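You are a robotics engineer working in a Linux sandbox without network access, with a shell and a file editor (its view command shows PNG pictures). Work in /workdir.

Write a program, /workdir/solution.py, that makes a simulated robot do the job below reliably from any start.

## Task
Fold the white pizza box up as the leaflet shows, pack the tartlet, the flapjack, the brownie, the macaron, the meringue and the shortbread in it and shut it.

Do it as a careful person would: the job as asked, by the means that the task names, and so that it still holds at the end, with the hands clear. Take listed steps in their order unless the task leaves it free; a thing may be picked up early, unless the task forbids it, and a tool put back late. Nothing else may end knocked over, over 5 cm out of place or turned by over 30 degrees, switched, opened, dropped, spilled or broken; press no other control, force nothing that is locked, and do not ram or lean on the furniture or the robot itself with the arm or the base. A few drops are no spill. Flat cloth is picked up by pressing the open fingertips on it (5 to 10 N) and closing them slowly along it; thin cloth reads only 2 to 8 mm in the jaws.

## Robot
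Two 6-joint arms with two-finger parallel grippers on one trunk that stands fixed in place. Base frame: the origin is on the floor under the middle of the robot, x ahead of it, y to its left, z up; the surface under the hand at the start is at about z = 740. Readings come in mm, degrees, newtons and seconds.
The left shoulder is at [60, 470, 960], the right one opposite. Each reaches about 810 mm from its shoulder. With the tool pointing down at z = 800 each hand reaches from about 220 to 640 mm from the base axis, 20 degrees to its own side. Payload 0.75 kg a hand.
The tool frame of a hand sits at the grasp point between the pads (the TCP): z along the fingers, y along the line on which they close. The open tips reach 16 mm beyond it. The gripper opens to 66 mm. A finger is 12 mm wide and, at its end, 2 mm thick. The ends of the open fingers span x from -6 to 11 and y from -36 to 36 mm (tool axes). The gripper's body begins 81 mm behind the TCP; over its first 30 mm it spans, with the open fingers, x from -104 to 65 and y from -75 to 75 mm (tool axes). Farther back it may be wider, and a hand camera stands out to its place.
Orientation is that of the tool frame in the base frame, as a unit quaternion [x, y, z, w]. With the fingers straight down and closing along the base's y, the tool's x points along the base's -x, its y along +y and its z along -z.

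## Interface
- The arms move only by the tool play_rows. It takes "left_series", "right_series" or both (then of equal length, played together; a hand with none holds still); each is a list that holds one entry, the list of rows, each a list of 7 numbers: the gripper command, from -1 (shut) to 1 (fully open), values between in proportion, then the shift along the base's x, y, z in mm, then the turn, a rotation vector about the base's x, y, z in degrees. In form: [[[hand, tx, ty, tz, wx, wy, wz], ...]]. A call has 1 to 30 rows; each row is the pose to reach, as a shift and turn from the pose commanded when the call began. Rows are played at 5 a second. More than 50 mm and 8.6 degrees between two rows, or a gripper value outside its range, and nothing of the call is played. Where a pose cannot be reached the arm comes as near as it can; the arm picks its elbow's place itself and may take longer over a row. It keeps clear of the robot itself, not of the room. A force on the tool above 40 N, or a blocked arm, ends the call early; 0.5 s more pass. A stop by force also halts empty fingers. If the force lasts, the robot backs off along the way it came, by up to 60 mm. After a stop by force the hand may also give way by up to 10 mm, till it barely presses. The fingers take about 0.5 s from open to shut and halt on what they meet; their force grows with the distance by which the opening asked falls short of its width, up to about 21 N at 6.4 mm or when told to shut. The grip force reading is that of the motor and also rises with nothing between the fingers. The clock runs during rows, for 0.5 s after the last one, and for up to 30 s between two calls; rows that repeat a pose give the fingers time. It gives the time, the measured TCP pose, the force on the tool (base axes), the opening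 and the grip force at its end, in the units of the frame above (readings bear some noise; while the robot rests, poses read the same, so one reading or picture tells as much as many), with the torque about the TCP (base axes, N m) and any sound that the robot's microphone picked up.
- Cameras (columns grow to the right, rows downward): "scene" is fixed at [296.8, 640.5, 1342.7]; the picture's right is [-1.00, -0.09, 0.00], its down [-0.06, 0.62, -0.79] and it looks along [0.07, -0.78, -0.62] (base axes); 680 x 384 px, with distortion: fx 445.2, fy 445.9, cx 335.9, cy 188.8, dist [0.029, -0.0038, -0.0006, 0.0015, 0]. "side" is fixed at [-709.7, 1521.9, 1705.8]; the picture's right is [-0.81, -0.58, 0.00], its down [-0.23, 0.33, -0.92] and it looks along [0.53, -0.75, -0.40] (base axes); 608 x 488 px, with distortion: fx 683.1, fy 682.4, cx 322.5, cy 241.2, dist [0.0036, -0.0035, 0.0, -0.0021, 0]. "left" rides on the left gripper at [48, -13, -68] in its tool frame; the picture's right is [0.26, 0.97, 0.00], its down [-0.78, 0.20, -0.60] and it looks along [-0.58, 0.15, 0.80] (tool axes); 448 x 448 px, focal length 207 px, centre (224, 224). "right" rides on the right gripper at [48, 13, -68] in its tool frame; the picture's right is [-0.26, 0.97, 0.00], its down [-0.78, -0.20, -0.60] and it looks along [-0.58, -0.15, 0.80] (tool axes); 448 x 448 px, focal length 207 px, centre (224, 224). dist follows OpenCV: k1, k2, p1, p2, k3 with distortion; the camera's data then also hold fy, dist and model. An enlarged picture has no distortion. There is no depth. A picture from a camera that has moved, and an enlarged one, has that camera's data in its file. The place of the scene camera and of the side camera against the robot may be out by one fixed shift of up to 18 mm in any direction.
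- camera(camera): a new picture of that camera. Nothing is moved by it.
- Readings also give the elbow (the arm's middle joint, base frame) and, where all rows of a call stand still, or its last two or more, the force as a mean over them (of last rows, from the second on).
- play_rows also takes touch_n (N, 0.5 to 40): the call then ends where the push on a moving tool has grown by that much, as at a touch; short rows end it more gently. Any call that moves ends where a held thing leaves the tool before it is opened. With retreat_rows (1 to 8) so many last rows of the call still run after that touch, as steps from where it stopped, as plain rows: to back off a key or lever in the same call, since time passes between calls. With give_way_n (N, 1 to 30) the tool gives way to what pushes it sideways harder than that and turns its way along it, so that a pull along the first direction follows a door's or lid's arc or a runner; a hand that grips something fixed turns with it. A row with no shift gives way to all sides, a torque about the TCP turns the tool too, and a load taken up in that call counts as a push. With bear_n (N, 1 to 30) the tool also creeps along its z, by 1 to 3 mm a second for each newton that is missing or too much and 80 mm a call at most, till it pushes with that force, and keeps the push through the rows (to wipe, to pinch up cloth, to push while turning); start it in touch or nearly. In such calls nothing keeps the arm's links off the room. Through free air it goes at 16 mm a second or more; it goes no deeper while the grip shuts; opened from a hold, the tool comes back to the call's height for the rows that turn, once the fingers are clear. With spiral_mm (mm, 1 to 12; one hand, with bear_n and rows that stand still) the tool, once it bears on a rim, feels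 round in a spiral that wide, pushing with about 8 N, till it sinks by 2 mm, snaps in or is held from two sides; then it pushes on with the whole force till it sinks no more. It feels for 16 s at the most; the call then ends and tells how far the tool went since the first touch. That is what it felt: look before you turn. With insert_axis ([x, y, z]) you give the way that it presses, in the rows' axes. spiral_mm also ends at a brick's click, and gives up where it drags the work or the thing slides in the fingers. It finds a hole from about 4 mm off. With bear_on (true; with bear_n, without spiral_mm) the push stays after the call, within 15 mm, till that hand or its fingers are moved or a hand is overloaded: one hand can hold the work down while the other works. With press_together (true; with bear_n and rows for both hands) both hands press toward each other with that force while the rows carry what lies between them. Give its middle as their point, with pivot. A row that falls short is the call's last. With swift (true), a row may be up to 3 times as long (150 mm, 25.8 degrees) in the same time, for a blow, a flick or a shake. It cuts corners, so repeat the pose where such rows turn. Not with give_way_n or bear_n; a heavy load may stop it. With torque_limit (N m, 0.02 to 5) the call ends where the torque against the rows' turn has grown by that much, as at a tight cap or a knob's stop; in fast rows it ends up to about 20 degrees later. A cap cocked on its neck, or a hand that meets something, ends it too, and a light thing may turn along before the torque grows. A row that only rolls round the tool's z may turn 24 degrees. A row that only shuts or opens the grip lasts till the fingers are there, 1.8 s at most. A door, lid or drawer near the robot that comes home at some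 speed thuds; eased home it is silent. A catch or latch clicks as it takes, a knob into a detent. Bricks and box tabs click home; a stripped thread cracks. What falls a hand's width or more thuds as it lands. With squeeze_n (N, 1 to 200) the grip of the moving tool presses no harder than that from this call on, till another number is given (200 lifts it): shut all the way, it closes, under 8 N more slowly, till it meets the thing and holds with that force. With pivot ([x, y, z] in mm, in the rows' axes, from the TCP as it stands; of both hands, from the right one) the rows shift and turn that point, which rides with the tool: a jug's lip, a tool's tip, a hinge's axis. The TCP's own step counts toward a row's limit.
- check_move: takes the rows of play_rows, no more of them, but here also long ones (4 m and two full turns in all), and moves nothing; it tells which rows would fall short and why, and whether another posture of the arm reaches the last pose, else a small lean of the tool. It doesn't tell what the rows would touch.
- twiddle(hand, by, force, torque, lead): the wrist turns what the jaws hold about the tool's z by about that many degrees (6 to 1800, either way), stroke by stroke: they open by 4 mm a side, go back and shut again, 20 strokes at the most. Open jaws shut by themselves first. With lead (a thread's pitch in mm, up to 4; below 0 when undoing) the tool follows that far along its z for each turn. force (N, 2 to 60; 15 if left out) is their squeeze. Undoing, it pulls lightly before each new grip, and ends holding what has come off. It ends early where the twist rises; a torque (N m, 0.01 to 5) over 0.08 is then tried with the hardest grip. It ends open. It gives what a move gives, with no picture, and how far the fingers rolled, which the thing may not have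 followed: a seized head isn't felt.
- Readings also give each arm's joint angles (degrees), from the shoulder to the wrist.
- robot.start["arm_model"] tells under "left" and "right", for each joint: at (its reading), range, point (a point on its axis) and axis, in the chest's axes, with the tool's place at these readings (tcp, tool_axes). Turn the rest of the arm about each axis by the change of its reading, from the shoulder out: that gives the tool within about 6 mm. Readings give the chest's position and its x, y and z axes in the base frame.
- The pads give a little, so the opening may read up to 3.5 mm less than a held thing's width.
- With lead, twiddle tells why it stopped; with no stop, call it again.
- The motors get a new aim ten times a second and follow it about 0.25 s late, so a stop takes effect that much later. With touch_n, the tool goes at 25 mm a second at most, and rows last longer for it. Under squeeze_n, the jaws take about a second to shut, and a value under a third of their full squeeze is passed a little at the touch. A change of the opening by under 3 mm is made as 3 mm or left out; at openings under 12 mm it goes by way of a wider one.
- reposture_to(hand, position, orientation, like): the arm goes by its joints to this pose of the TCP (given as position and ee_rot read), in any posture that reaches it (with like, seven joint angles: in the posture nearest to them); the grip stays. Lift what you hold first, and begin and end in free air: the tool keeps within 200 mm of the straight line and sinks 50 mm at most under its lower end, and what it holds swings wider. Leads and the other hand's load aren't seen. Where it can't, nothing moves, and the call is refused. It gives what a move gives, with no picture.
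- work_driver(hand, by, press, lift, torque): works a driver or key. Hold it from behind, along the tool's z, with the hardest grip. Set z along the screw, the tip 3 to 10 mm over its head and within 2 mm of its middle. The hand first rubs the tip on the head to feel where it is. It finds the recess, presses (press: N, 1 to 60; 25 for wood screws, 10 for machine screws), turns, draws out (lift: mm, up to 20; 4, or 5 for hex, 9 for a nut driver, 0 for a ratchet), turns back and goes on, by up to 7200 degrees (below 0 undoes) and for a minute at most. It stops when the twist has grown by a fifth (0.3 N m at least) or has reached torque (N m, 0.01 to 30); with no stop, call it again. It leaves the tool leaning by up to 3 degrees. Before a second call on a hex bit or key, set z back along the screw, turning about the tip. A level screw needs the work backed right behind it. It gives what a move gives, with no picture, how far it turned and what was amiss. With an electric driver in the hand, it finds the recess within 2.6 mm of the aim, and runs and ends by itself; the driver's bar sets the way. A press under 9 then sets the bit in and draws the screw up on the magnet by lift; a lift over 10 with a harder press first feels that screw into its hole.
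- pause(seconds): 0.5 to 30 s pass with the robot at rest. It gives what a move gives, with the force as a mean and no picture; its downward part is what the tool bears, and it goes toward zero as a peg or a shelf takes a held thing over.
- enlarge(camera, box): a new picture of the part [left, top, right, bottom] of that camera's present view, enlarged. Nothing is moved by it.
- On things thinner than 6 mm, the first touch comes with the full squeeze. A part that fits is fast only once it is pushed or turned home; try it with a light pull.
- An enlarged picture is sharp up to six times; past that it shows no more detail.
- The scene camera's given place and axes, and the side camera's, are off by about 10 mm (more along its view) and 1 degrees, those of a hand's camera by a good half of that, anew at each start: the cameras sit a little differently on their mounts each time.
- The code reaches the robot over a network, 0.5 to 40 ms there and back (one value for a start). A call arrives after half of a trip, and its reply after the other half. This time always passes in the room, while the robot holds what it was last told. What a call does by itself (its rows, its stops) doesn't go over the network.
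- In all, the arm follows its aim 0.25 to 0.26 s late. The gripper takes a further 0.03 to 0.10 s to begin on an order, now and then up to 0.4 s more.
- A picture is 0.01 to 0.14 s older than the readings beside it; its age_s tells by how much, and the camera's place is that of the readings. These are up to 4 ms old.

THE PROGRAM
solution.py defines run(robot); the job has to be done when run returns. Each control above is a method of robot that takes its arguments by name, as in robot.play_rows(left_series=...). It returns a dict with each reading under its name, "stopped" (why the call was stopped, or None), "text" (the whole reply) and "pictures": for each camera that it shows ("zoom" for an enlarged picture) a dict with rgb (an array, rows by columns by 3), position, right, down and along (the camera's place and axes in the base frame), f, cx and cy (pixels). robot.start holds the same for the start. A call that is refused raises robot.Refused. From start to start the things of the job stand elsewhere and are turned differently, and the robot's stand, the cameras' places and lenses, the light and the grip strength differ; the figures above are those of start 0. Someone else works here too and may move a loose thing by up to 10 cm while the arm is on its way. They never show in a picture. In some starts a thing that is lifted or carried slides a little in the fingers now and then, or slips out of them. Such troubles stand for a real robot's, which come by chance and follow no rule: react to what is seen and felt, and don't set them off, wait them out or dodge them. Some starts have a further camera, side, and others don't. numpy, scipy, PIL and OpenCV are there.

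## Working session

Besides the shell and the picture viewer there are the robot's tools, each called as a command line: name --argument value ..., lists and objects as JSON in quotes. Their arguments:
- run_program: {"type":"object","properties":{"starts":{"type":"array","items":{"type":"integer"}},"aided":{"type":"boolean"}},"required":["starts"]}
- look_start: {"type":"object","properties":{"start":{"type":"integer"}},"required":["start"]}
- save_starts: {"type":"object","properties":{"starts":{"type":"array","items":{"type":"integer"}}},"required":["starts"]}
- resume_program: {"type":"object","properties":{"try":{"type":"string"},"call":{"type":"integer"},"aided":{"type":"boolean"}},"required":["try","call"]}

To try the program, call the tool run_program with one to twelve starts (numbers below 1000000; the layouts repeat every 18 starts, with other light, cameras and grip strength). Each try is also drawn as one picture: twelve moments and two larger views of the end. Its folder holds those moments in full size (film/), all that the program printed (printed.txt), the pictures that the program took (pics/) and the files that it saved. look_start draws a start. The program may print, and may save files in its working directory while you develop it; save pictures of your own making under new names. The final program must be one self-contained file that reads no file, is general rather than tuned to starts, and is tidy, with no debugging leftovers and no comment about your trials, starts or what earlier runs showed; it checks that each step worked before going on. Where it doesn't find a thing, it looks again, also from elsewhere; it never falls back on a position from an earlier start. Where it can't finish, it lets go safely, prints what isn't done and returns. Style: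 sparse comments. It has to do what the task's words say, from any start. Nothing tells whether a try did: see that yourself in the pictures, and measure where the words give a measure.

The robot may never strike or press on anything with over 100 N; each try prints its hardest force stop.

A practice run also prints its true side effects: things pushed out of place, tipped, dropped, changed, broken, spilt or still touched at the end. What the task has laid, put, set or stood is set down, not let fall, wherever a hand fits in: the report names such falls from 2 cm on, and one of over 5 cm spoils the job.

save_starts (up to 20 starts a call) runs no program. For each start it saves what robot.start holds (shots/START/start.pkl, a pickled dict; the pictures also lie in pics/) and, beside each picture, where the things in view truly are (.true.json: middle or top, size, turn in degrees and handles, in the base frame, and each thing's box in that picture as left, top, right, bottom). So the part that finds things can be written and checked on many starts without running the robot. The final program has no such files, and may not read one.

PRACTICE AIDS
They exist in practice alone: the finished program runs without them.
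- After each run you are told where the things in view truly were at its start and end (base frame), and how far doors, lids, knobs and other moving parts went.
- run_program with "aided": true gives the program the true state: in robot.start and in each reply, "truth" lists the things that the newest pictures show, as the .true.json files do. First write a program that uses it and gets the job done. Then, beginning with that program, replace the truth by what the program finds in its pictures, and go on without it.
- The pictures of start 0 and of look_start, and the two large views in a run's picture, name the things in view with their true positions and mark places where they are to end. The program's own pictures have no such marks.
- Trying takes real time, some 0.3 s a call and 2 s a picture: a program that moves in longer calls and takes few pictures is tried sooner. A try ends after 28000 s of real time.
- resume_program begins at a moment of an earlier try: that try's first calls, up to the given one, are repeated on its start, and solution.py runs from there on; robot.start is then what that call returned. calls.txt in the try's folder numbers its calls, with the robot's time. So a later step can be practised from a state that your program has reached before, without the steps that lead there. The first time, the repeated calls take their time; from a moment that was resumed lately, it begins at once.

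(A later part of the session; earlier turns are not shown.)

```bash
cd /workdir && cat p/d_see.py p/e_cal.py p/e_food.py p/f_room.py
```

```text
# ---------------------------------------------------------------- pictures

FINGER = np.array([(5.1, 0, 0), (-5.1, 0, 0), (5.1, 2.2, 0), (-5.1, 2.2, 0), (15.5, 6, -54), (17, 20, -54),
                   (26, 8, -66), (26, 45, -66), (-29, 8, -70), (-29, 22, -70), (-22, 8, -88), (15, 8, -88),
                   (-22, 45, -88), (15, 45, -88)])
BEAM, BEAM_HEIGHTS = 172, (800, 835)    # the front of the beam that carries the arms
BINS = 16


def camera_pose(picture):
    axes = np.array([picture['right'], picture['down'], picture['along']]).T
    return frame(Rotation.from_matrix(axes).as_matrix(), picture['position'])


def sample(image, uv):
    flat = np.float32(uv).reshape(-1, uv.shape[-2], 2)
    return cv2.remap(image, flat, None, cv2.INTER_LINEAR, borderMode=cv2.BORDER_REPLICATE).reshape(uv.shape[:-1])


class View:
    """A hand camera's picture with the arm's joints at that moment."""

    def __init__(self, arm, picture):
        self.arm, self.joints, self.width = arm, arm.joints, arm.width
        self.balls = [ball for other in arm.link.arms if other is not arm for ball in other.balls]
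        self.rgb, self.f = picture['rgb'], picture['f']
        self.centre = np.array([picture['cx'], picture['cy']]) - .5
        self.log = cv2.GaussianBlur(np.log(np.float32(self.rgb) @ np.float32([.1, .35, .55]) + 10), (0, 0), .8)
        self.hide_robot()
        self.cast = np.median(chroma(self.rgb[:len(self.rgb) // 2:4, ::4]).reshape(-1, 2), 0)

    @property
    def pose(self):
        return self.arm.pose_at(self.joints) @ self.arm.mount

    def hide_robot(self, margin=5):
        camera, (rows, columns) = self.pose, self.log.shape
        rays = self.rays(np.indices((columns, rows)).T.reshape(-1, 2), camera)
        slope = (rays[:, 0] / np.maximum(-rays[:, 2], 1e-3)).reshape(rows, columns)
        beam = camera[0, 3] + np.minimum(*(slope * max(camera[2, 3] - z, 0) for z in BEAM_HEIGHTS)) < BEAM + margin
        mask = np.ones((rows, columns), np.uint8)
        mask[3:-3, 3:-3] = beam[3:-3, 3:-3]
        rays = np.float32(rays / np.linalg.norm(rays, axis=1)[:, None]).reshape(rows, columns, 3)
        for *centre, radius in self.balls:
            way = centre - camera[:3, 3]
            mask |= rays @ np.float32(way) > np.sqrt(max(way @ way - radius ** 2, 1))
        fingers = np.zeros_like(mask)
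        for side in (1, -1):
            for part in (FINGER[:6], FINGER[[0, 1, 2, 3, 4, 5, 8, 9]], FINGER[4:]):
                uv = self.project((part + (0, self.width / 2, 0)) * (1, side, 1), self.arm.mount)
                cv2.fillConvexPoly(fingers, cv2.convexHull(np.int32(np.clip(uv, -3000, 3000))), 1)
        self.hidden = np.float32(mask | cv2.dilate(fingers, np.ones((2 * margin + 1,) * 2, np.uint8)))

    def project(self, points, camera):
        local = (points - camera[:3, 3]) @ camera[:3, :3]
        return self.f * local[..., :2] / np.maximum(local[..., 2:], 1e-3) + self.centre

    def rays(self, uv, camera):
        return np.c_[(uv - self.centre) / self.f, np.ones(len(uv))] @ camera[:3, :3].T

    def normals(self, points, ways, camera):
        uv = self.project(points, camera)
        along = self.project(points + ways, camera) - uv
        length = np.linalg.norm(along, axis=1) + 1e-9
        return uv, np.c_[along[:, 1], -along[:, 0]] / length[:, None], length

    def from_above(self, corner, size, scale, height, camera=None):
        """The picture laid on a level plane (rows along x), and where it is seen."""
        grid = np.stack(np.meshgrid(*[c + (np.arange(n) + .5) * scale for c, n in zip(corner, size)],
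                                    [height], indexing='ij'), -1)[:, :, 0]
        uv = np.float32(np.clip(self.project(grid, self.pose if camera is None else camera), -9, 999))
        return cv2.remap(self.rgb, uv, None, cv2.INTER_LINEAR), sample(self.hidden, uv) < .1

    def find_edges(self, uv, normals, reach, image=None):
        """How far along each normal the nearest strong step from light to dark lies, and how strong it is."""
        k = np.arange(-reach - 1, reach + 1.1, .5)
        path = uv[:, None] + k[:, None] * normals[:, None]
        profile = sample(self.log if image is None else image, path)
        fall, k = profile[:, :-2] - profile[:, 2:], k[1:-1]
        if image is None:
            fall *= sample(self.hidden, path[:, 1:-1]) < .5
        best = (np.minimum(fall, .25) * np.exp(-.5 * (k / reach) ** 2) + .05 * fall).argmax(1)
        n = np.arange(len(uv))
        for _ in range(4):
            i = np.clip(best, 1, len(k) - 2)
            a, b, c = fall[n, i - 1], fall[n, i], fall[n, i + 1]
            best = i + (c > b) - (a > b)
        return k[i] + .25 * np.clip((a - c) / np.minimum(a - 2 * b + c, -1e-6), -1, 1), b

    def edge_maps(self, spread):
        gx, gy = (cv2.Sobel(self.log, cv2.CV_32F, *d) / 8 for d in ((1, 0), (0, 1)))
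        kernel, maps = cv2.getStructuringElement(cv2.MORPH_ELLIPSE, (2 * spread + 1,) * 2), []
        for a in np.arange(BINS) * 360 / BINS:
            fall = np.float32(-gx * cos(a) - gy * sin(a) - abs(gy * cos(a) - gx * sin(a)))
            fall = np.clip(fall * 5.5 - .1, 0, 1) * (1 - self.hidden)
            maps.append((cv2.GaussianBlur(cv2.dilate(fall, kernel), (0, 0), .5 * spread) - .3) * (1 - self.hidden))
        return np.array(maps)


def edge_support(maps, uv, normals):
    cell = np.clip(uv + .5, 0, np.array(maps.shape[:0:-1]) - 1).astype(int)
    return maps[np.round(heading(normals.T) * BINS / 360).astype(int) % BINS, cell[..., 1], cell[..., 0]]


def stacked(angles, pose):
    return np.array(list(panel_frames(angles, on_table(pose)).values()))


def edge_points(frames, index):
    own = frames[EDGE_PANEL[index]]
    return np.einsum('nij,nj->ni', own[:, :3, :3], EDGE_POINT[index]) + own[:, :3, 3]


def visible_edges(view, camera, frames, panels):
    """The edge points that part white card from something dark: index, pixel, normal to the dark side, weight."""
    index = np.flatnonzero(np.isin(EDGE_PANEL, [NAMES.index(name) for name in panels]))
    points = edge_points(frames, index)
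    ways = np.einsum('nij,nj->ni', frames[EDGE_PANEL[index], :3, :3], EDGE_WAY[index])
    uv, normals, length = view.normals(points, ways, camera)
    depth = (points - camera[:3, 3]) @ camera[:3, 2]
    keep = (depth > 20) & (length > .25) & (sample(view.hidden, np.clip(uv, -9, 999)[None])[0] < .1)
    index, uv, normals, depth, length = (a[keep] for a in (index, uv, normals, depth, length))
    hits, faces = cast(frames, camera[:3, 3], view.rays(np.r_[uv - .5 * normals, uv + .5 * normals], camera))
    hits, faces = hits.reshape(2, -1), faces.reshape(2, -1)
    keep = (faces[0] != faces[1]) & (abs(hits - depth).min(0) < 2 + .015 * depth) & (hits.min(0) > .95 * depth - 3)
    keep &= ~EDGE_CREASE[index] | np.isinf(hits.max(0))
    return index[keep], uv[keep], (normals * np.where(faces[0], 1, -1)[:, None])[keep], np.minimum(length, 1.5)[keep]


def robust_step(residuals, x, spread, scale, origin=0):
    """Some reweighted Gauss-Newton steps with a prior; gives x, the residuals and the information matrix."""
    prior = np.diag(1 / spread ** 2)
    e = residuals(x)
    J = np.stack([(residuals(x + h) - e) / .01 for h in np.eye(len(x)) * .01], 1)
    for k in range(3):
        s = max(scale / (2 + k), .7)
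        w = 1 / (1 + (e / s) ** 2) ** 2 / s ** 2 / 3
        information = J.T @ (J * w[:, None]) + prior
        d = np.linalg.solve(information, J.T @ (w * e) + prior @ (x - origin))
        x, e = x - d, e - J @ d
    return x, e, information


class Sighting:
    """The box's edges fitted to one view. doubts: the creases to be measured, with how far each may be off."""

    def __init__(self, view, pose, angles, doubts, pose_doubt, camera_doubt=(1, .3), reaches=(6, 4, 3, 2), search=True):
        self.view, self.pose, self.angles = view, np.array(pose, float), dict(angles)
        self.camera = view.pose
        if search:
            loose, maps = [name for name, d in doubts.items() if d > 4], view.edge_maps(2)
            if pose_doubt[0] > 12:
                self.search_pose(view.edge_maps(4), loose, pose_doubt)
            self.search_pose(maps, loose, np.minimum(pose_doubt, (8, 3)))
            for _ in range(2):
                for name in NAMES:
                    if doubts.get(name, 0) > 2:
                        self.search_angle(maps, name, angles[name], doubts)
                self.refine(doubts, pose_doubt, camera_doubt, reaches)
                if self.agreement() > .92:
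                    break
        else:
            self.refine(doubts, pose_doubt, camera_doubt, reaches)

    def search_pose(self, maps, loose, doubt):
        panels = [name for name in NAMES if not hangs_on(name, loose)]
        frames = stacked(self.angles, self.pose)
        index, _, normals, weight = visible_edges(self.view, self.camera, frames, panels)
        if len(index) < 10:
            return
        thin = slice(None, None, len(index) // 200 + 1)
        points, normals, weight = edge_points(frames, index[thin]), normals[thin], weight[thin]
        pivot = np.r_[points[:, :2].mean(0), 0]
        steps = np.arange(-2.5 * doubt[0], 2.5 * doubt[0] + .1, max(1.5, doubt[0] / 6))
        moves = np.stack(np.meshgrid(steps, steps, [0]), -1).reshape(-1, 3)
        best = -np.inf
        for turn in np.arange(-2.5 * doubt[1], 2.5 * doubt[1] + .1, max(1, doubt[1] / 3)):
            T = about(pivot, Z * turn)
            uv = self.view.project(apply(T, points) + moves[:, None], self.camera)
            score = edge_support(maps, uv, normals) @ weight - (moves ** 2).sum(1) / doubt[0] ** 2 - (turn / doubt[1]) ** 2
            if score.max() > best:
                best = score.max()
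                found = np.r_[(apply(T, (*self.pose[:2], 0)) + moves[score.argmax()])[:2], self.pose[2] + turn]
        self.pose = found

    def search_angle(self, maps, name, guess, doubts):
        later = [n for n, d in doubts.items() if d > 4 and n != name and hangs_on(n, [name])]
        panels = [n for n in NAMES if hangs_on(n, [name]) and not hangs_on(n, later)]
        doubt = doubts[name]
        span = np.clip(guess + np.array([-2.5, 2.5]) * doubt, -50 if 'ear' in name else -2, 150)
        tries = np.arange(span[0], span[1] + 1, 1.2 if name in ('back', 'lid') else 2.5)
        scores = []
        for angle in tries:
            frames = stacked({**self.angles, name: angle}, self.pose)
            _, uv, normals, weight = visible_edges(self.view, self.camera, frames, panels)
            scores.append(edge_support(maps, uv, normals) @ weight - ((angle - guess) / doubt) ** 2)
        self.angles[name] = tries[np.argmax(scores)]

    def refine(self, doubts, pose_doubt, camera_doubt, reaches):
        view, free = self.view, list(doubts)
        spread = np.r_[np.repeat(camera_doubt, 3), pose_doubt[0], pose_doubt[0], pose_doubt[1], [doubts[n] for n in free]]
        x = origin = np.r_[np.zeros(6), self.pose, [self.angles.get(n, 0) for n in free]]

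        def state(x):
            return nudge(view.pose, x[:6]), stacked({**self.angles, **dict(zip(free, x[9:]))}, x[6:9])

        def residuals(x):
            camera, frames = state(x)
            return (view.project(edge_points(frames, index[good]), camera) * normals[good]).sum(1) - target[good]

        self.fits, self.seen, self.doubt = np.zeros(len(NAMES)), np.zeros(len(NAMES)), dict(doubts)
        self.covariance = np.diag(spread ** 2)
        for reach in reaches:
            index, uv, normals, _ = visible_edges(view, *state(x), NAMES)
            if len(index) < 10:
                return
            along, strength = view.find_edges(uv, normals, reach)
            good, target = strength > .06, (uv * normals).sum(1) + along
            x, e, information = robust_step(residuals, x, spread, reach, origin)
        self.camera, self.pose, self.covariance = state(x)[0], x[6:9], np.linalg.inv(information)
        self.angles.update(zip(free, x[9:]))
        self.doubt = dict(zip(free, np.sqrt(np.diag(self.covariance)[9:])))
        self.seen = np.bincount(EDGE_PANEL[index], minlength=len(NAMES))
        self.fits = np.bincount(EDGE_PANEL[index[good][abs(e) < 1.3]], minlength=len(NAMES))

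    def agreement(self):
        return self.fits.sum() / (self.seen.sum() + 4)

    def score(self):
        return 2 * self.fits.sum() - self.seen.sum()


def find_blank(view):
    """Likely poses of the flat blank anywhere on the table: white inside its outline and dark around it."""
    corner, scale = np.array([-200, -1100]), 5
    rgb, seen = view.from_above(corner, (230, 340), scale, TABLE)
    light = np.log(np.float32(rgb).min(2) + 10)
    if seen[70:140].sum() < 500:
        return []
    dark, white = np.percentile(light[70:140][seen[70:140]], (20, 90))
    light = np.float32(np.clip(4 * (light - dark) / (white - dark) - 2, -1, 1) * seen)
    grid = np.stack(np.meshgrid(*[np.arange(-70, 71) * scale] * 2, [0], indexing='ij'), -1)[:, :, 0]
    found = []
    for yaw in range(120, 241, 4):
        inside = np.uint8(panel_at((grid @ rot(Z * yaw))[..., :2] + (0, 95)) >= 0)
        template = np.float32(2.5 * inside - 1.5 * cv2.dilate(inside, np.ones((11, 11), np.uint8)))
        score = cv2.matchTemplate(light, template, cv2.TM_CCORR)
        for cell in np.argwhere(score == cv2.dilate(score, np.ones((15, 15), np.uint8))):
            found.append((score[tuple(cell)], *(corner + (cell + 70.5) * scale - 95 * ray(yaw + 90)), yaw))
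    poses = []
    for pose in np.array(sorted(found, reverse=True))[:60, 1:]:
        if all(np.linalg.norm(pose[:2] - other[:2]) > 70 for other in poses):
            poses.append(pose)
    return poses[:3]


# ---------------------------------------------------------------- calibration

ERROR_SPREAD = np.repeat([3, 3, 10, 1, 6, .8], 3)
# point of the blank, distance, lean, roll
VANTAGES = {
    'right': [((0, 70), 340, (0, 0), 0), ((0, 0), 270, (25, 0), 60), ((0, -60), 240, (5, 22), 110),
              ((0, 230), 250, (-15, 15), 40), ((0, 290), 230, (0, -25), -30), ((0, 220), 260, (30, -10), -110),
              ((0, -60), 250, (20, 25), -70), ((0, -120), 220, (0, -20), -10), ((0, 130), 290, (-20, 0), 10)],
    'left': [((0, -40), 340, (0, 0), 0), ((0, -100), 250, (25, 20), 60), ((0, -120), 230, (30, 0), 110),
             ((0, -130), 220, (10, -20), 20), ((0, -100), 250, (35, -15), -60), ((0, -130), 230, (25, 15), -110),
             ((0, -140), 190, (20, 25), -20), ((0, -60), 290, (10, -10), 10)],
}


def rough_sighting(view, guess, doubt):
    """The camera's place against the flat blank, for an arm that isn't calibrated yet; None if it isn't seen."""
    def fit(pose, doubt):
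        reaches = [r for r in (25, 20, 12, 8, 5, 3, 2) if r < 2 * doubt]
        return Sighting(view, pose, {}, {}, (.01, .01), (doubt, doubt / 3), reaches, search=False)

    view.hide_robot(15)
    if guess is not None:
        sighting = fit(guess, doubt)
        if sighting.agreement() > .7:
            return sighting
    good = [s for s in (fit(pose, 15) for pose in find_blank(view)) if s.agreement() > .65]
    return max(good, key=lambda s: s.fits.sum(), default=None)


def fit_errors(arms, sightings, pose):
    """Fits the arms' errors and the blank's pose to the sightings; gives that pose and each one's misfit in mm."""
    floor = np.diag(np.repeat([.3, .08], 3) ** 2)
    data = [(s.view, inv(on_table(s.pose)) @ s.camera,
             np.linalg.cholesky(np.linalg.inv(s.covariance[:6, :6] / 6 + floor)).T) for s in sightings]

    def residuals(x):
        for arm, errors in zip(arms, x[3:].reshape(-1, 18)):
            arm.calibrate(errors)
        misfit = [weight @ delta(on_table(x) @ camera, view.pose) for view, camera, weight in data]
        return np.r_[np.concatenate(misfit), x[3:] / np.tile(ERROR_SPREAD, len(arms))]

    x = np.concatenate([pose] + [arm.errors for arm in arms])
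    for k in range(4):
        e = residuals(x)
        J = np.stack([(residuals(x + h) - e) / .01 for h in np.eye(len(x)) * .01], 1)
        w = np.ones(len(e))
        if k > 1:
            w[:6 * len(data)] = np.repeat(1 / (1 + (e[:6 * len(data)].reshape(-1, 6) ** 2).sum(1) / 30), 6)
        x = x - np.linalg.solve(J.T @ (J * w[:, None]), J.T @ (w * e))
    misfit = np.linalg.norm(residuals(x)[:6 * len(data)].reshape(-1, 6), axis=1)
    for arm in arms:
        arm.goal = arm.pose
    return x[:3], misfit


# ---------------------------------------------------------------- the pastries

# length (0 if round), width, height, hue and strength of the colour
PASTRIES = {
    'tartlet': (0, 50, 18, 73, 1.1), 'flapjack': (60, 32, 18, 62, .62), 'brownie': (44, 44, 20, 36, .35),
    'macaron': (0, 42, 21, -15, .41), 'meringue': (0, 44, 21, 0, 0), 'shortbread': (66, 26, 16, 69, .37),
}


def chroma(rgb):
    return -np.diff(np.log(np.float32(rgb) + 10), axis=-1)


def beyond_outline(name, yaw, points):
    """How far the points lie outside a pastry that stands at the origin."""
    length, width = PASTRIES[name][:2]
    if not length:
        return np.linalg.norm(points, axis=-1) - width / 2
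    return (abs(points @ rot(Z * yaw)[:2, :2]) - (length / 2, width / 2)).max(-1)


def match_pastry(view, name, middle, half, scale, yaws):
    """The best score in a square on the table, and the x, y and yaw that give it."""
    length, width, height, hue, strength = PASTRIES[name]
    corner, size = np.asarray(middle) - half, (int(2 * half / scale),) * 2
    rgb, seen = view.from_above(corner, size, scale, TABLE + 3 + height * (.5 if strength else .25))
    colour = cv2.GaussianBlur(chroma(rgb) - view.cast, (0, 0), 1.5 / scale)
    vivid = np.linalg.norm(colour, axis=-1) + 1e-6
    unlike = {other: np.hypot(wrap(heading(colour.T).T - h) / 12, np.log(vivid / s) / .28)
              for other, (*_, h, s) in PASTRIES.items() if s}
    coloured = np.float32(np.clip(vivid * 8 - .9, 0, 1) * seen)
    grid = (np.indices((int(110 / scale) | 1,) * 2).transpose(1, 2, 0) - int(55 / scale)) * scale
    eye = view.pose[:3, 3] - (*middle, TABLE)
    parallax = .4 * height * eye[:2] / eye[2] * (half < 100)

    def mean(image, where):
        return cv2.filter2D(np.float32(image), -1, np.float32(where / where.sum()), borderType=cv2.BORDER_CONSTANT)

    best = (-np.inf,)
    for yaw in yaws if length else [0]:
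        if strength:
            out = np.min([beyond_outline(name, yaw, grid + t * parallax) for t in (-1, 0, 1)], 0) - scale
            own = unlike[name] <= np.minimum(np.min(list(unlike.values()), 0), 3)
            inside, ring = np.clip(1 - out / 2, 0, 1), np.clip(out / 2, 0, 1) * (out < 8)
            score = mean(coloured, inside) - mean(coloured, ring) + np.minimum(2 * mean(own * coloured, inside), .6) - .6
        else:
            out = beyond_outline(name, yaw, grid)
            light = cv2.GaussianBlur(np.log(np.float32(rgb).mean(2) + 10), (0, 0), 1 / scale)
            slopes, score = np.stack(np.gradient(light, scale), -1), -2 * mean(coloured, out < 3) - .4
            for a in range(0, 360, 20):
                step = np.clip(70 * (abs(slopes @ ray(a)) - .7 * abs(slopes @ ray(a + 90))), 0, 1) * seen
                score += mean(step, (abs(out + 1.5) < 2) & (abs(wrap(heading(grid.T).T - a)) <= 10)) / 13
        score[mean(seen, out < 3) < .95] = -1
        if score.max() > best[0]:
            best = score.max(), *(corner + (np.array(np.unravel_index(score.argmax(), size)) + .5) * scale), yaw
    return best


def find_pastry(view, name, near, within):
    """x, y and yaw of the pastry, or None."""
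    score, *rough = match_pastry(view, name, near[:2], within + 45, 2.5, range(0, 180, 15))
    if score > .2:
        score, *place = match_pastry(view, name, rough[:2], 60, 1, rough[2] + np.arange(-12, 13, 2))
        if score > .63:
            return np.array(place)


# ---------------------------------------------------------------- the room on the table

HAND = np.array([(x, side * y, z) for side in (1, -1) for x, y, z in
                 [(0, 36, 0), (0, 78, -94), (0, 78, -130), (77, 30, -84), (77, 20, -130), (-107, 35, -106),
                  (-107, 20, -155), (-70, 70, -110), (35, 35, -230), (-35, 35, -230)]])


def carried(T, points):
    """The points in each of many frames."""
    return points @ np.swapaxes(T[..., :3, :3], -1, -2) + T[..., None, :3, 3]


class Room:
    """What limits the hands and the box. Clearances are in mm, for arrays of points or poses."""

    def __init__(self, pose):
        blank = apply(on_table(pose), EDGE_POINT)
        self.edge, self.end = blank[:, 0].min(), blank[:, 1].min() - 110    # the table's near edge and right end
        self.foot, self.slant, self.span = pose[0] + 150, 0, 150    # the leaflet: x at y = 0, dx / dy, its left end
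        self.tray, self.tray_size = shift(y=1000), 0

    def survey(self, views, pose):
        """Finds the leaflet's foot and the table's near edge, as straight steps in the views laid on the table."""
        corner, size, scale = np.array([BEAM, -720]), (200, 300), 3
        cells = corner + (np.indices(size).transpose(1, 2, 0) + .5) * scale
        blank = panel_at((cells - pose[:2]) @ rot(Z * pose[2])[:2, :2]) >= 0
        free = cv2.erode(np.uint8(~blank), np.ones((5, 5), np.uint8))
        rises, changes, counts = np.zeros((3, *size), np.float32)
        for view in views:
            rgb, seen = view.from_above(corner, size, scale, TABLE)
            step = 2 * np.gradient(np.log(np.float32(rgb) + 10), axis=0)
            seen = cv2.erode(np.uint8(seen), np.ones((3, 3), np.uint8)) * free
            rises += np.clip(step.min(2), -.3, .3) * seen
            changes += np.clip(abs(step).max(2), 0, .2) * seen
            counts += seen
        (x, y), best = cells.transpose(2, 0, 1), [10, .06]
        reach = apply(on_table(pose), EDGE_POINT)[:, 0]
        self.foot, self.edge = reach.max(), min(reach.min(), BEAM)
        for slant in np.arange(-.2, .21, .01):
            path = np.stack(np.broadcast_arrays(np.arange(size[1]), (x + slant * (y - pose[1]) - BEAM) / scale - .5), -1)
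            seen = sample(counts, path)
            rise, change = (sample(total, path) / (seen + .3) for total in (rises, changes))
            score = rise.sum(1) * (x[:, 0] > pose[0] + 120)
            k = score.argmax()
            if score[k] > best[0]:
                best[0], self.foot, self.slant = score[k], x[k, 0] - slant * pose[1] - 3, slant
                self.span = y[0, np.convolve(rise[k] > .15, np.ones(9), 'same') > 7].max(initial=-150) + 30
            score = change.sum(1) / ((seen > .5).sum(1) + 30) * (x[:, 0] < pose[0] - 90)
            if abs(slant) < .07 and score.max() > best[1]:
                best[1], self.edge = score.max(), min(x[score.argmax(), 0], pose[0] - 130)

    def set_tray(self, places):
        middle, size, yaw = cv2.minAreaRect(np.float32([p[:2] for p in places]))
        self.tray, self.tray_size = on_table((*middle, yaw)), np.array(size) / 2 + 47

    def from_leaflet(self, points):
        x, y, z = np.moveaxis(points, -1, 0)
        return np.maximum(self.foot + self.slant * y + .33 * (z - TABLE) - x, y - self.span)

    def from_beam(self, points):
        return np.maximum(points[..., 0] - BEAM, points[..., 2] - BEAM_HEIGHTS[1] - 10)

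    def from_tray(self, points):
        x, y, z = np.moveaxis(apply(inv(self.tray), points), -1, 0)
        length, width = np.broadcast_to(self.tray_size, 2)
        return np.max([abs(x) - length, abs(y) - width, 3 * (z - 26)], 0)

    def margin(self, arm, T):
        hand = carried(T, HAND)
        from_shoulder = np.linalg.norm((hand - arm.shoulder)[..., :2], axis=-1) - 110
        return np.minimum(arm.slack(T), np.min([self.from_leaflet(hand), self.from_beam(hand), from_shoulder], (0, -1)))

    def work_margin(self, arm, T):
        """The margin, with the fingers also off the tray, and over the table where they press."""
        tips = carried(T, HAND[::10])
        over_table = np.maximum(tips[..., 0] - self.edge + 10, 10 * (tips[..., 2] - TABLE - 10))
        return np.minimum(self.margin(arm, T), np.minimum(over_table, self.from_tray(tips) - 5).min(-1))

    def box_margin(self, boxes, angles):
        index = np.flatnonzero(~EDGE_CREASE | (EDGE_PANEL == 0))[::14]
        points = carried(boxes, apply(shift(z=-TABLE), edge_points(stacked(angles, (0, 0, 0)), index)))
        beam = np.maximum(self.from_beam(points), 3 * (BEAM_HEIGHTS[0] - points[..., 2]))
        free = np.min([self.from_leaflet(points), self.from_tray(points), beam, points[..., 1] - self.end], (0, -1))
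        return np.minimum(free, boxes[..., 0, 3] - self.edge - 35)

    def vantage(self, arm, target, distance, lean=(0, 0), roll=0, aim=18, floor=TABLE + 70):
        """The free pose nearest to the wish from which the camera sees the target, aim degrees off the tool's axis.
        The lean is toward the shoulder and across."""
        bearing, best = heading(target - arm.shoulder), np.inf
        for more, across, farther in np.ndindex(9, 5, 4):
            more, across = 8 * (more - 4), 12 * (across - 2)
            R = rot(Z * bearing) @ rot((lean[1] + across, -lean[0] - more, 0)) @ down(-roll)
            sight = (distance + 50 * farther) * np.array([-sin(aim), 0, cos(aim)])
            T = frame(R, target - R @ (arm.mount[:3, 3] + sight))
            short = max(0, 25 - self.margin(arm, T)) + max(0, floor - carried(T, HAND)[:, 2].min())
            cost = 3 * short + np.hypot(more, across) + 9 * farther + 4 * max(0, lean[0] + more - 36)
            if cost < best:
                best, pose = cost, T
        return shift(*ray(bearing) * min(0, arm.slack(pose) - 15)) @ pose
```

```bash
cd /workdir && cat p/g_bench.py p/h_fold.py
```

```text
# ---------------------------------------------------------------- the bench: both arms and the box

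PARKED = {'left': frame(down(), (300, 330, 1030)), 'right': frame(down(), (310, -480, 1050))}
SEARCH = [frame(rot(-Y * lean) @ down(yaw), (x, y, 1050)) for x, y, yaw, lean in
          [(330, -220, 0, 0), (330, -350, 60, 0), (350, -150, -30, 15), (330, -300, 0, 20)]]
TRAY_VIEWS = [(440, 180, 0), (460, 130, -60), (380, 220, 40), (540, 200, -30), (360, 100, -90), (480, 300, 0)]
ENOUGH, PLENTY = 6, 26    # mm of margin to go on working, and to aim for in placing the box


class Hand:
    """An arm that is moved in the box's frame."""

    def __init__(self, bench, name):
        self.bench, self.arm = bench, Arm(bench.link, name)

    @property
    def pose(self):
        return inv(self.bench.box) @ self.arm.pose

    @property
    def goal(self):
        return inv(self.bench.box) @ self.arm.goal

    def tip(self, finger):
        return apply(self.pose, Y * finger * self.arm.width / 2)

    def roll(self, T):
        return abs(self.arm.roll(self.bench.box @ T))

    def play(self, poses, openings=None, push=(0, 0, 0), **options):
        box = self.bench.box
        return self.arm.play([box @ T for T in poses], openings, np.asarray(push) @ box[:3, :3].T, **options)

    def go(self, T, opening=None, push=(0, 0, 0), **options):
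        box = self.bench.box
        return self.arm.go(box @ T, opening, push=box[:3, :3] @ push, **options)

    def hold(self, rows, opening=None, **options):
        return self.arm.play([self.arm.goal] * rows, opening, **options)

    def clear(self, height=70):
        """Straight up, till all of the hand is that high over the table."""
        short = TABLE + height - apply(self.arm.goal, HAND)[:, 2].min()
        if short > 5:
            self.arm.rise(short, step=25)

    def headroom(self, T):
        """How high the hand has to be on its way to the pose to pass over the box."""
        points = edge_points(stacked(self.bench.angles, (0, 0, 0)), slice(None))
        way = np.linspace(apply(self.goal, -50 * Z), apply(T, -50 * Z), 12)
        near = np.linalg.norm((points - way[:, None])[..., :2], axis=-1).min(0) < 130
        return max(70, points[near, 2].max(initial=0) - TABLE + 18)

    def fly(self, T, opening=None):
        """To the pose, or to above it if it is low."""
        height = self.headroom(T)
        self.clear(height)
        self.arm.fly(self.bench.box @ shift(z=max(0, height - apply(T, HAND)[:, 2].min())) @ T, opening)

    def visit(self, T, opening=None):
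        self.fly(T, opening)
        if gap(self.goal, T)[0] > 5:
            self.go(T)

    def view(self, target, distance, roll=0, aim=18):
        """Goes to where the camera sees a point of the base frame."""
        self.fly(inv(self.bench.box) @ self.bench.room.vantage(self.arm, np.asarray(target), distance, roll=roll, aim=aim), 66)

    def press(self, T, force, opening=0):
        self.fly(T, opening)
        self.land(shift(z=9) @ T, tries=1)
        self.go(T, push=-force * Z, hold=1)

    def land(self, T, opening=None, tries=2):
        self.go(T, opening, step=18)
        self.arm.settle(tries)

    def park(self):
        if gap(self.arm.goal, PARKED[self.arm.name])[0] > 20:
            self.fly(inv(self.bench.box) @ PARKED[self.arm.name])

    def back_off(self, opening=None):
        """After a stop: lets go, and leaves along the fingers and upward."""
        for _ in range(3):
            try:
                self.hold(3, opening, squeeze_n=200)
                self.arm.go(shift(z=25) @ self.arm.goal @ shift(z=-25), step=12)
                self.clear()
                return self.arm.resync()
            except (Blocked, self.bench.link.robot.Refused):
                pass


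class Bench:
    def __init__(self, robot):
        self.link = Link(robot)
        self.right, self.left = Hand(self, 'right'), Hand(self, 'left')
        self.angles, self.doubts = dict.fromkeys(NAMES[1:], 0), {}
        self.pastries, self.packed = {}, {}    # x, y and yaw: in the base frame, and in the box's
        self.pose, self.pose_doubt, self.room = np.array([400, -200, 180]), (6, 2), None
        self.seen_at = None

    @property
    def box(self):
        return on_table(self.pose)

    def other(self, hand):
        return self.left if hand is self.right else self.right

    def pause(self, seconds):
        self.link('pause', seconds=seconds)

    def find_box(self):
        arm = self.right.arm
        for T in [None] + SEARCH:
            if T is None:
                view = View(arm, self.link.robot.start['pictures']['right'])
            else:
                arm.fly(T)
                view = arm.look()
            sighting = rough_sighting(view, None, 15)
            if sighting and (T is not None or self.room is None):
                self.pose = fit_errors([arm], [sighting], sighting.pose)[0]
                self.room = Room(self.pose)
                return
        raise Failed('the flat box was not found')

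    def calibrate(self):
        """Measures each arm's errors from many views of the flat blank; begins anew if the blank was moved."""
        arms = [self.right.arm, self.left.arm]
        for _ in range(4):
            for arm in arms:
                arm.calibrate(np.zeros(18))
            self.left.park()
            self.find_box()
            sightings = []
            for hand, other, vantages in ((self.right, self.left, VANTAGES['right'][:-1]),
                                          (self.left, self.right, VANTAGES['left']),
                                          (self.right, self.left, VANTAGES['right'][-1:])):
                other.park()
                for k, (point, distance, lean, roll) in enumerate(vantages):
                    try:
                        hand.arm.fly(self.room.vantage(hand.arm, apply(self.box, (*point, 0)), distance, lean, roll),
                                     36 if k % 2 else 66)
                    except Blocked:
                        hand.back_off()
                    sighting = rough_sighting(hand.arm.look(), self.pose, 15 if k < 3 else 6)
                    if sighting:
                        sightings.append(sighting)
                        self.pose, misfit = fit_errors(arms, sightings, self.pose)
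                        if misfit.max() > 25:
                            break
                if not sightings or misfit.max() > 25:
                    break
            else:
                if min(sum(s.view.arm is arm for s in sightings) for arm in arms) > 4 and np.median(misfit) < 6:
                    return self.room.survey([s.view for s in sightings], self.pose)
        raise Failed('the arms could not be calibrated')

    def find_pastries(self, names):
        self.right.park()
        found = {}
        for x, y, roll in TRAY_VIEWS:
            self.left.view((x, y, TABLE), 360, roll, 12)
            view = self.left.arm.look()
            for name in names:
                place = None if name in found else find_pastry(view, name, (460, 180), 260)
                if place is not None:
                    found[name] = place
            if len(found) == len(names):
                break
        for name, place in found.items():
            self.note(name, place)
        if len(found) < len(names):
            raise Failed('not found: ' + ', '.join(set(names) - set(found)))

    def note(self, name, place, packed=True):
        own = np.r_[apply(inv(self.box), (*place[:2], 0))[:2], place[2] - self.pose[2]]
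        self.pastries[name] = np.array(place)
        self.packed.pop(name, None)
        if packed and abs(own[:2]).max() < 80:
            self.packed[name] = own

    def places(self):
        packed = {name: np.r_[apply(self.box, (*own[:2], 0))[:2], own[2] + self.pose[2]] for name, own in self.packed.items()}
        return {**self.pastries, **packed}

    def check_packed(self):
        """Looks into the box, and for what isn't seen there, round it."""
        missing = list(self.packed)
        for target, within in ((self.pose, 20), ((*self.room.tray[:2, 3], 0), 220)):
            self.left.view((*target[:2], TABLE), 300, aim=12)
            view = self.left.arm.look()
            for name in list(missing):
                place = find_pastry(view, name, self.places()[name] if target is self.pose else target, within)
                if place is not None:
                    self.note(name, place)
                    missing.remove(name)
            if not missing:
                return

    def let_go(self):
        for hand in (self.left, self.right):
            hand.back_off(max(hand.arm.width + 8, 20))
        for hand in (self.left, self.right):
            try:
                hand.park()
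            except Blocked:
                hand.back_off()

    def expect(self, name, angle, doubt):
        self.angles[name], self.doubts[name], self.seen_at = angle, doubt, None

    def glance(self, hand, otherwise=None, enough=.75):
        """Measures the box's pose and creases from where the hand is; tells whether it could.
        otherwise: the angles that are likely if the last move went wrong."""
        view, best = hand.arm.look(), None
        wide = {name: max(doubt, 8) for name, doubt in self.doubts.items()}
        for doubts, pose_doubt in ((self.doubts, self.pose_doubt), (wide, self.pose_doubt), (self.doubts, (42, 7))):
            for change in [{}] + [otherwise] * bool(otherwise):
                sighting = Sighting(view, self.pose, {**self.angles, **change}, doubts, pose_doubt)
                if best is None or sighting.score() > best.score() + 4:
                    best = sighting
            if best.agreement() > .84:
                break
        if best.agreement() > enough:
            self.pose, self.angles, self.pose_doubt, self.seen_at = best.pose, best.angles, (6, 2), hand.arm.goal
            self.doubts = {name: np.clip(best.doubt[name], 1, doubt) for name, doubt in self.doubts.items()}
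        return best.agreement() > enough

    def sight(self, hand, otherwise=None):
        """Like glance, but looks from elsewhere if the box isn't seen."""
        if self.glance(hand, otherwise):
            return
        self.other(hand).park()
        for roll, enough in ((0, .75), (70, .7), (-70, .65), (20, .55)):
            hand.view(self.box[:3, 3], 330, roll)
            if self.glance(hand, otherwise, enough):
                return
        raise Failed('the box was lost from sight')

    def ready(self, hand, lookout, needs, wishes=()):
        """Places the box so that the hands can take the poses needed, and sees it from the lookout."""
        moves = 0
        for _ in range(7):
            if moves < 4 and self.place(needs, wishes):
                moves += 1
            elif self.seen_at is hand.arm.goal and gap(hand.pose, lookout)[0] < 35:
                return
            self.other(hand).park()
            hand.visit(lookout, 65)
            self.sight(hand)

    def margin(self, needs, boxes):
        return np.min([self.room.work_margin(hand.arm, boxes @ T) for hand, T in needs], 0)

    def grips(self):
        """Poses in which the right hand can move the box: pinching a side wall, or, without turning, pressing on the base."""
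        walls = [tip_pose((x, y, 30), down(-90)) for name, x in (('near wall', 103), ('far wall', -103))
                 if self.angles[name] > 78 for y in (0, -55, 55) if y <= 0 or self.angles['back'] < 20]
        presses = [] if self.packed else [tip_pose((x, -10, CARD), down(-90)) for x in (0, -35, 35)]
        return [T for T in walls + presses if self.margin([(self.right, T)], self.box) > 0]

    def place(self, needs, wishes):
        """Moves the box if it is needed and helps; tells whether it did."""
        now = min(self.margin(needs, self.box), self.room.box_margin(self.box, self.angles) + 5)
        grips = self.grips()
        if now > ENOUGH or not grips:
            return False
        poses = np.stack(np.meshgrid(np.arange(240, 570, 10), np.arange(-420, 10, 10),
                                     np.r_[self.pose[2], np.arange(150, 206, 6)], indexing='ij'), -1).reshape(-1, 3)
        boxes = np.array([on_table(pose) for pose in poses])
        turn = abs(poses[:, 2] - self.pose[2])
        held = np.array([np.minimum(self.margin([(self.right, T)], boxes), 20) - (200 * (turn > 0) + 10) * (T[2, 3] < 10)
                         for T in grips])
        margin = np.min([self.margin(needs, boxes), self.room.box_margin(boxes, self.angles), held.max(0) + 20], 0)
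        score = np.minimum(margin, PLENTY) - .02 * np.linalg.norm(poses[:, :2] - self.pose[:2], axis=1) - .08 * turn
        if wishes:
            score += .25 * np.clip(self.margin(wishes, boxes), -100, PLENTY)
        for k in np.argsort(-score)[:300]:
            way = np.array([on_table(self.pose + t * (poses[k] - self.pose)) for t in (0, .25, .5, .75, 1)])
            free = self.room.box_margin(way, self.angles)
            if margin[k] > now + 6 and free.min() > min(free[0], free[-1], 5) - 4:
                self.move_box(grips[held[:, k].argmax()], poses[k])
                return True
        return False

    def move_box(self, grip, target):
        hand, pressing = self.right, grip[2, 3] < 10
        self.left.park()
        hand.fly(shift(z=90) @ grip, 64 if pressing else 36)
        if self.seen_at is None or self.pose_doubt[0] > 6:
            self.sight(hand)
            hand.fly(shift(z=90) @ grip, 64 if pressing else 36)
        way = target - self.pose
        n = int(max(np.linalg.norm(way[:2]) / 12, abs(way[2]) / 2)) + 1
        path = [on_table(self.pose + min(k / n, 1) * way) @ grip for k in range(1, n + 2)]
        try:
            if pressing:
                hand.go(shift(z=8) @ grip, step=18)
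                hand.go(grip, push=-14 * Z, hold=1)
                hand.arm.play(path, push=np.r_[6 * way[:2] / np.linalg.norm(way[:2]), -14])
                hand.arm.rise(8, hold=1)
            else:
                hand.land(grip, tries=1)
                hand.hold(4, 0, squeeze_n=200)
                hand.arm.play(path)
                hand.hold(3, 30)
        except Blocked:
            hand.back_off(36)
        self.pose, self.pose_doubt, self.seen_at = target, (20, 4), None
        hand.clear()


# ---------------------------------------------------------------- side walls, wings and the lid's flap

# place along the crease, which way round the hand is, its lean and its greatest tilt
GRIPS = {'near wall': (0, 1, 0, 48), 'far wall': (-20, -1, 0, 48), 'near wing': (0, 1, 0, 48),
         'far wing': (0, -1, -15, 48), 'flap': (0, -1, 0, 38)}
# the angle to be reached and the least that will do, the first overbend and the greatest
BENDS = {'wall': (88, 83, 158, 164), 'wing': (96, 92, 168, 180), 'flap': (77.5, 74.5, 128, 150)}
SET = .585    # the part of a bend that the card keeps
ROLL = 38     # the tilt of the hand that a crease needs


def on_flap(angle, radius):
    """The point of a flap's outer face, across its crease and up."""
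    return radius * ray(angle) + CARD / 2 * (ray(angle - 90) + (0, 1))


class Flap:
    """Folds a panel up with one hand: one fingertip holds the card down behind the crease, the other works the panel.
    A stance is that fingertip's x (outward from the crease), the hand's tilt and opening, and its push down and inward."""

    def __init__(self, bench, name):
        self.bench, self.hand, self.name = bench, bench.right, name
        along, self.flip, self.lean, self.roll = GRIPS[name]
        _, point, way, outline = PANELS[name]
        self.frame = frame(rot(Z * way), (*point, 0)) @ shift(y=along)
        self.length = ((np.array(outline) - point) @ ray(way)).max()
        self.level = self.skew = self.extra = 0
        self.felt_at = None
        self.anchor = -12 if self.length > 44 else -15
        self.lookout = self.pose(-25, 0, 65, 150)
        self.needs = [(self.hand, T) for T in (self.pose(self.anchor, -4, 65), self.pose(self.anchor, ROLL, 45),
                                               self.pose(-40, ROLL, 25), self.lookout)]

    def pose(self, x, tilt, opening, z=CARD):
        lean = self.lean * np.clip(tilt / 25, 0, 1)
        z += self.level + 2.2 * max(0, sin(tilt)) + 5.1 * abs(sin(lean)) * cos(tilt)
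        R = rot(-Y * (tilt + self.skew)) @ rot(X * lean) @ down(-90 * self.flip)
        return self.frame @ tip_pose((x, 0, z), R, -self.flip * opening / 2)

    def on_outer_tip(self, x, opening):
        return self.pose(x, -np.degrees(CARD / opening) - 2, opening, CARD + .035 * opening)

    def tip(self, side):
        return apply(inv(self.frame), self.hand.tip(side * self.flip))

    def play(self, stances, shut=False, **options):
        path = []
        for stance in np.array(stances, float):
            n = int(max(1, *np.ceil(abs(stance - self.stance)[:3] / (8, 6, 8))))
            path += list(np.linspace(self.stance, stance, n + 1)[1:])
            self.stance = stance
        self.hand.play([self.pose(*s[:3]) for s in path], [0 if shut else s[2] for s in path],
                       [self.frame[:3, :3] @ (-s[4], 0, -s[3]) for s in path], finger=-self.flip, **options)

    def press(self, stances, force, inward=0, **options):
        self.play([(*s, force + self.extra, inward) for s in stances], **options)
        self.extra = np.clip(self.extra + .6 * (force - self.hand.arm.force[2]), -6, 14)

    def feel(self):
        """Finds the table's height and slope for this hand by touching it with each fingertip."""
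        opening = min(65.5, self.length - self.anchor + 6)
        flat = -np.degrees(CARD / opening)
        self.level, self.skew, self.extra = 0, 0, 3
        self.hand.land(self.pose(self.anchor, flat - 2, opening, 8), opening)
        self.hand.go(self.on_outer_tip(self.anchor, opening), push=-10 * Z, finger=self.flip)
        self.outer_z, self.stance = self.tip(1)[2], np.array([self.anchor, flat - 2, opening, 0, 0])
        self.play([(self.anchor, flat + 2, opening, 12, 0)])
        self.inner_z = self.tip(-1)[2]
        self.level, self.felt_at = self.inner_z - CARD, self.bench.pose
        self.skew = np.degrees((self.outer_z - self.level) / opening)

    def bite(self):
        """Takes the panel by its cut edge and rolls the hand up."""
        hand, flat, x = self.hand, self.bench.angles[self.name] < 6, self.anchor
        if self.felt_at is None or np.linalg.norm(self.felt_at - self.bench.pose) > 45:
            self.feel()
            hand.arm.rise(6, squeeze_n=200)
        span = self.length - x
        wide, tilt = min(65.5, span + 6), -np.degrees(CARD / span)
        start = self.on_outer_tip(x + span + 5 - wide, wide)
        hand.go(shift(z=6) @ start, wide, step=18, hold=1)
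        hand.arm.settle(1, 1.5)
        hand.play([start] * 2 + [self.on_outer_tip(x - d, span) for d in (1, 3, 4)], [wide] * 2 + [span] * 3,
                  np.array([(0, 0, -7)] * 2 + [(-3, 0, -7)] * 3) @ self.frame[:3, :3].T, finger=self.flip)
        x, force, inward = self.tip(-1)[0], 21 if flat else 17, 7 if flat else 5
        self.stance = np.array([x, tilt - 2, span, 8, 2])
        tilt += -.15 if flat else 1.5
        for _ in range(3):
            self.press([(x, tilt, span)], force - 3, 2)
            outer, inner = self.tip(1)[2] - self.outer_z, self.tip(-1)[2] - self.inner_z
            if not flat or inner < .3 and outer < .25 and abs(hand.arm.force[2] - force + 3) < 5:
                break
            tilt -= np.degrees((outer - inner) / span) + .1 * np.sign(outer - inner) * (max(outer, inner) > .25)
        self.press([(x, tilt, span)] * 4, force - 3, inward / 2, shut=True, squeeze_n=12)
        rolls = ([-2, -1], [0, 1.5, 3], [5, 7, 9], [11, 13, 15], [17, 19, 21], [23, 25])
        roll = self.roll
        while roll > ROLL and self.bench.margin([(hand, self.pose(x, roll, 20))], self.bench.box) < 0:
            roll -= 2
        for tilts in rolls if flat else np.linspace(2, roll, 12).reshape(4, 3):
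            width, x, tilt = hand.arm.width, self.tip(-1)[0], self.stance[1]
            if width < (span - 10 if flat else .8):
                break
            self.stance[[0, 2]] = x, width
            self.press([(x - (.6 if flat else 1) * (k + 1) / len(tilts), a,
                         max(width - 14 * (cos(tilt + 4) - cos(a + 4)), min(width, 2.6))) for k, a in enumerate(tilts)],
                       *((force, inward) if width > 8 else (8, 0)), shut=True)
        else:
            self.bench.pause(2)
        self.let_go()

    def let_go(self):
        x, tilt, width = self.tip(-1)[0], self.stance[1], self.hand.arm.width
        rest, self.stance = self.anchor if width > 20 else -3, np.array([x, tilt, width, 10, 0])
        self.play([(x, tilt, width + 4, 6, 0), (x, tilt, width + 6, 5, 0), (x, .8 * tilt, max(width + 6, 52), 5, 0),
                   ((x + rest) / 2, tilt / 3, 64, 6, 0), (rest, 0, 64, 6, 0), (rest, 0, 64, 6, -2)], squeeze_n=200)
        self.hand.arm.rise(8)

    def overbend(self, top):
        """Bends the standing panel on toward the top angle and holds it there; gives the angle that it aimed at."""
        hand, rest = self.hand, self.bench.angles[self.name]
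        x, stances = max(self.length * cos(rest) - 53, -self.length - 12), []
        for angle in np.linspace(rest, top, 12):
            reaches = [on_flap(angle, radius) - (x, 4) for radius in np.arange(self.length - 8, 12, -1)]
            reach = next((d for d in reaches if heading(d) < ROLL and np.linalg.norm(d) > 14), None)
            if reach is not None:
                stances.append((x, heading(reach), min(65, np.linalg.norm(reach))))
                reached = angle
        hand.go(self.pose(x, 15, 65, self.length), 65)
        hand.land(self.pose(x, 15, 65, 8), tries=1)
        self.stance, self.extra = np.array([x, 15, 65, 0, 0]), 2
        self.press([(x, 15, 65)] * 2, 23)
        for k in range(0, len(stances), 4):
            self.press(stances[k:k + 4], 23)
        self.bench.pause(4)
        x = self.tip(-1)[0]
        self.press([(x, *s[1:]) for s in stances[:1:-1]] + [(x, 20, 65)], 12)
        hand.go(self.pose(x, 20, 65, 10), hold=1)
        hand.go(self.pose(x, 15, 65, self.length + 25), step=18)
        return reached

    def fold(self, wishes=()):
        bench, name, overbends = self.bench, self.name, 0
        target, least, top, greatest = BENDS[name.split()[-1]]
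        for _ in range(16):
            if bench.angles[name] > least - 3 * (overbends > 2) and bench.doubts[name] < 3:
                return
            bench.ready(self.hand, self.lookout, self.needs, wishes)
            angle, reached = bench.angles[name], 0
            try:
                if angle < 45:
                    self.bite()
                    bench.expect(name, *((8, 8) if angle < 6 else (angle / 2 + 35, 20)))
                elif angle < least:
                    reached, overbends = self.overbend(top), overbends + 1
                    bench.expect(name, max(angle, SET * reached - 4), 7)
                    for ear in NAMES:
                        if PANELS[ear][0] == name:
                            bench.expect(ear, min(bench.angles[ear], -5), 8)
            except Blocked:
                self.hand.back_off(66)
                bench.expect(name, max(angle, 45), 20)
            bench.pose_doubt = (10, 3)
            self.hand.go(self.lookout, 65)
            bench.sight(self.hand)
            if reached == top:
                top = min(top + np.clip((target - bench.angles[name]) / SET, 0, 7), greatest)
        raise Failed(f'the {name} would not stay folded')


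# ---------------------------------------------------------------- the ears

class Ear:
    """Folds an ear in: one fingertip holds the card down while the other sweeps round the ear's crease.
    Points are taken from that crease, x outward across the box and y outward along it."""

    def __init__(self, bench, name):
        self.bench, self.hand, self.name = bench, bench.right, name
        self.signs = np.sign(PANELS[name][1])
        self.flip = 1
        if self.hand.roll(self.pose(np.array([-33, -27]), np.array([-22, 36]))) > 90:
            self.flip = -1

    def pose(self, anchor, tip, z=0, lean=0):
        span = np.linalg.norm(tip - anchor)
        tilt = min(7, np.degrees(5 / span)) if lean else np.interp(span, (9, 30), (3, 7))
        R = (rot(Z * heading((tip - anchor) * self.signs)) @ rot(-Y * tilt) @ rot(-X * lean * self.signs.prod())
             @ down(-90 * self.flip))
        return tip_pose((*(anchor + (101.5, 103.2)) * self.signs, CARD + z + 5 * sin(lean)), R, -self.flip * span / 2)

    def path(self):
        """The next stroke: the anchor, the other fingertip's points, the hand's lean and the angle that it leaves."""
        rest = self.bench.angles[self.name]
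        if rest < 58:
            anchor, first, last, leaves = (np.array([-36, 5]), np.interp(rest, (-40, -8), (8, 25)), 84, 38) if rest < 20 else \
                (np.array([-33, -27]), np.interp(rest, (20, 40), (60, 72)), 130, 70)
            ways = ray(np.linspace(first, last, 13)).T
            spans = np.clip(np.hypot(ways @ anchor, 10) - ways @ anchor, 11, 65)
            return anchor, anchor + spans[:, None] * ways, 0, leaves
        points = [12 * ray(rest + 90) + 9 * ray(rest)]
        anchor = np.array([-28, max(-56, points[0][1] - np.sqrt(65 ** 2 - (points[0][0] + 28) ** 2))])
        for angle in np.linspace(rest, 152, 14):
            point = np.interp(angle, (rest, 120), (14, 28)) * ray(angle + 90)
            points.append(point + ray(angle) * (CARD / 2 + 8 * abs(sin(angle - heading(point - anchor)))))
        return anchor, np.array(points), 10, max(84, rest + 3)

    @property
    def needs(self):
        anchor, points, lean, _ = self.path()
        return [(self.hand, self.pose(anchor, point, z, lean)) for point, z in
                ((points[0], 0), (points[4], 0), (points[8], 0), (points[-1], 0), (points[0], 70))]

    def stroke(self):
        anchor, points, lean, leaves = self.path()
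        hand, poses = self.hand, [self.pose(anchor, point, 0, lean) for point in points]
        spans = np.linalg.norm(points - anchor, axis=1)
        hand.fly(poses[0], spans[0])
        hand.land(shift(z=8) @ poses[0], tries=1)
        hand.play(poses[:1] * 2 + poses + poses[-1:], np.r_[spans[0], spans[0], spans, spans[-1]], -20 * Z, finger=-self.flip)
        self.bench.pause(4)
        back = [*range(len(poses) - 2, 2, -1), 0 if lean else 2]
        hand.play([poses[k] for k in back], spans[back], -10 * Z, finger=-self.flip)
        hand.arm.rise(8)
        return leaves

    def fold(self, target, wishes=()):
        bench = self.bench
        lookout = self.pose(np.array([-33, -27]), np.array([-22, 36]), 120)
        for _ in range(7):
            if bench.angles[self.name] > target and bench.doubts[self.name] < 4:
                return
            bench.ready(self.hand, lookout, self.needs, wishes)
            try:
                bench.expect(self.name, self.stroke(), 14)
            except Blocked:
                self.hand.back_off(60)
                bench.expect(self.name, 50, 25)
            self.hand.visit(lookout, 65)
            bench.sight(self.hand)
        raise Failed(f'the {self.name} would not stay folded')
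```

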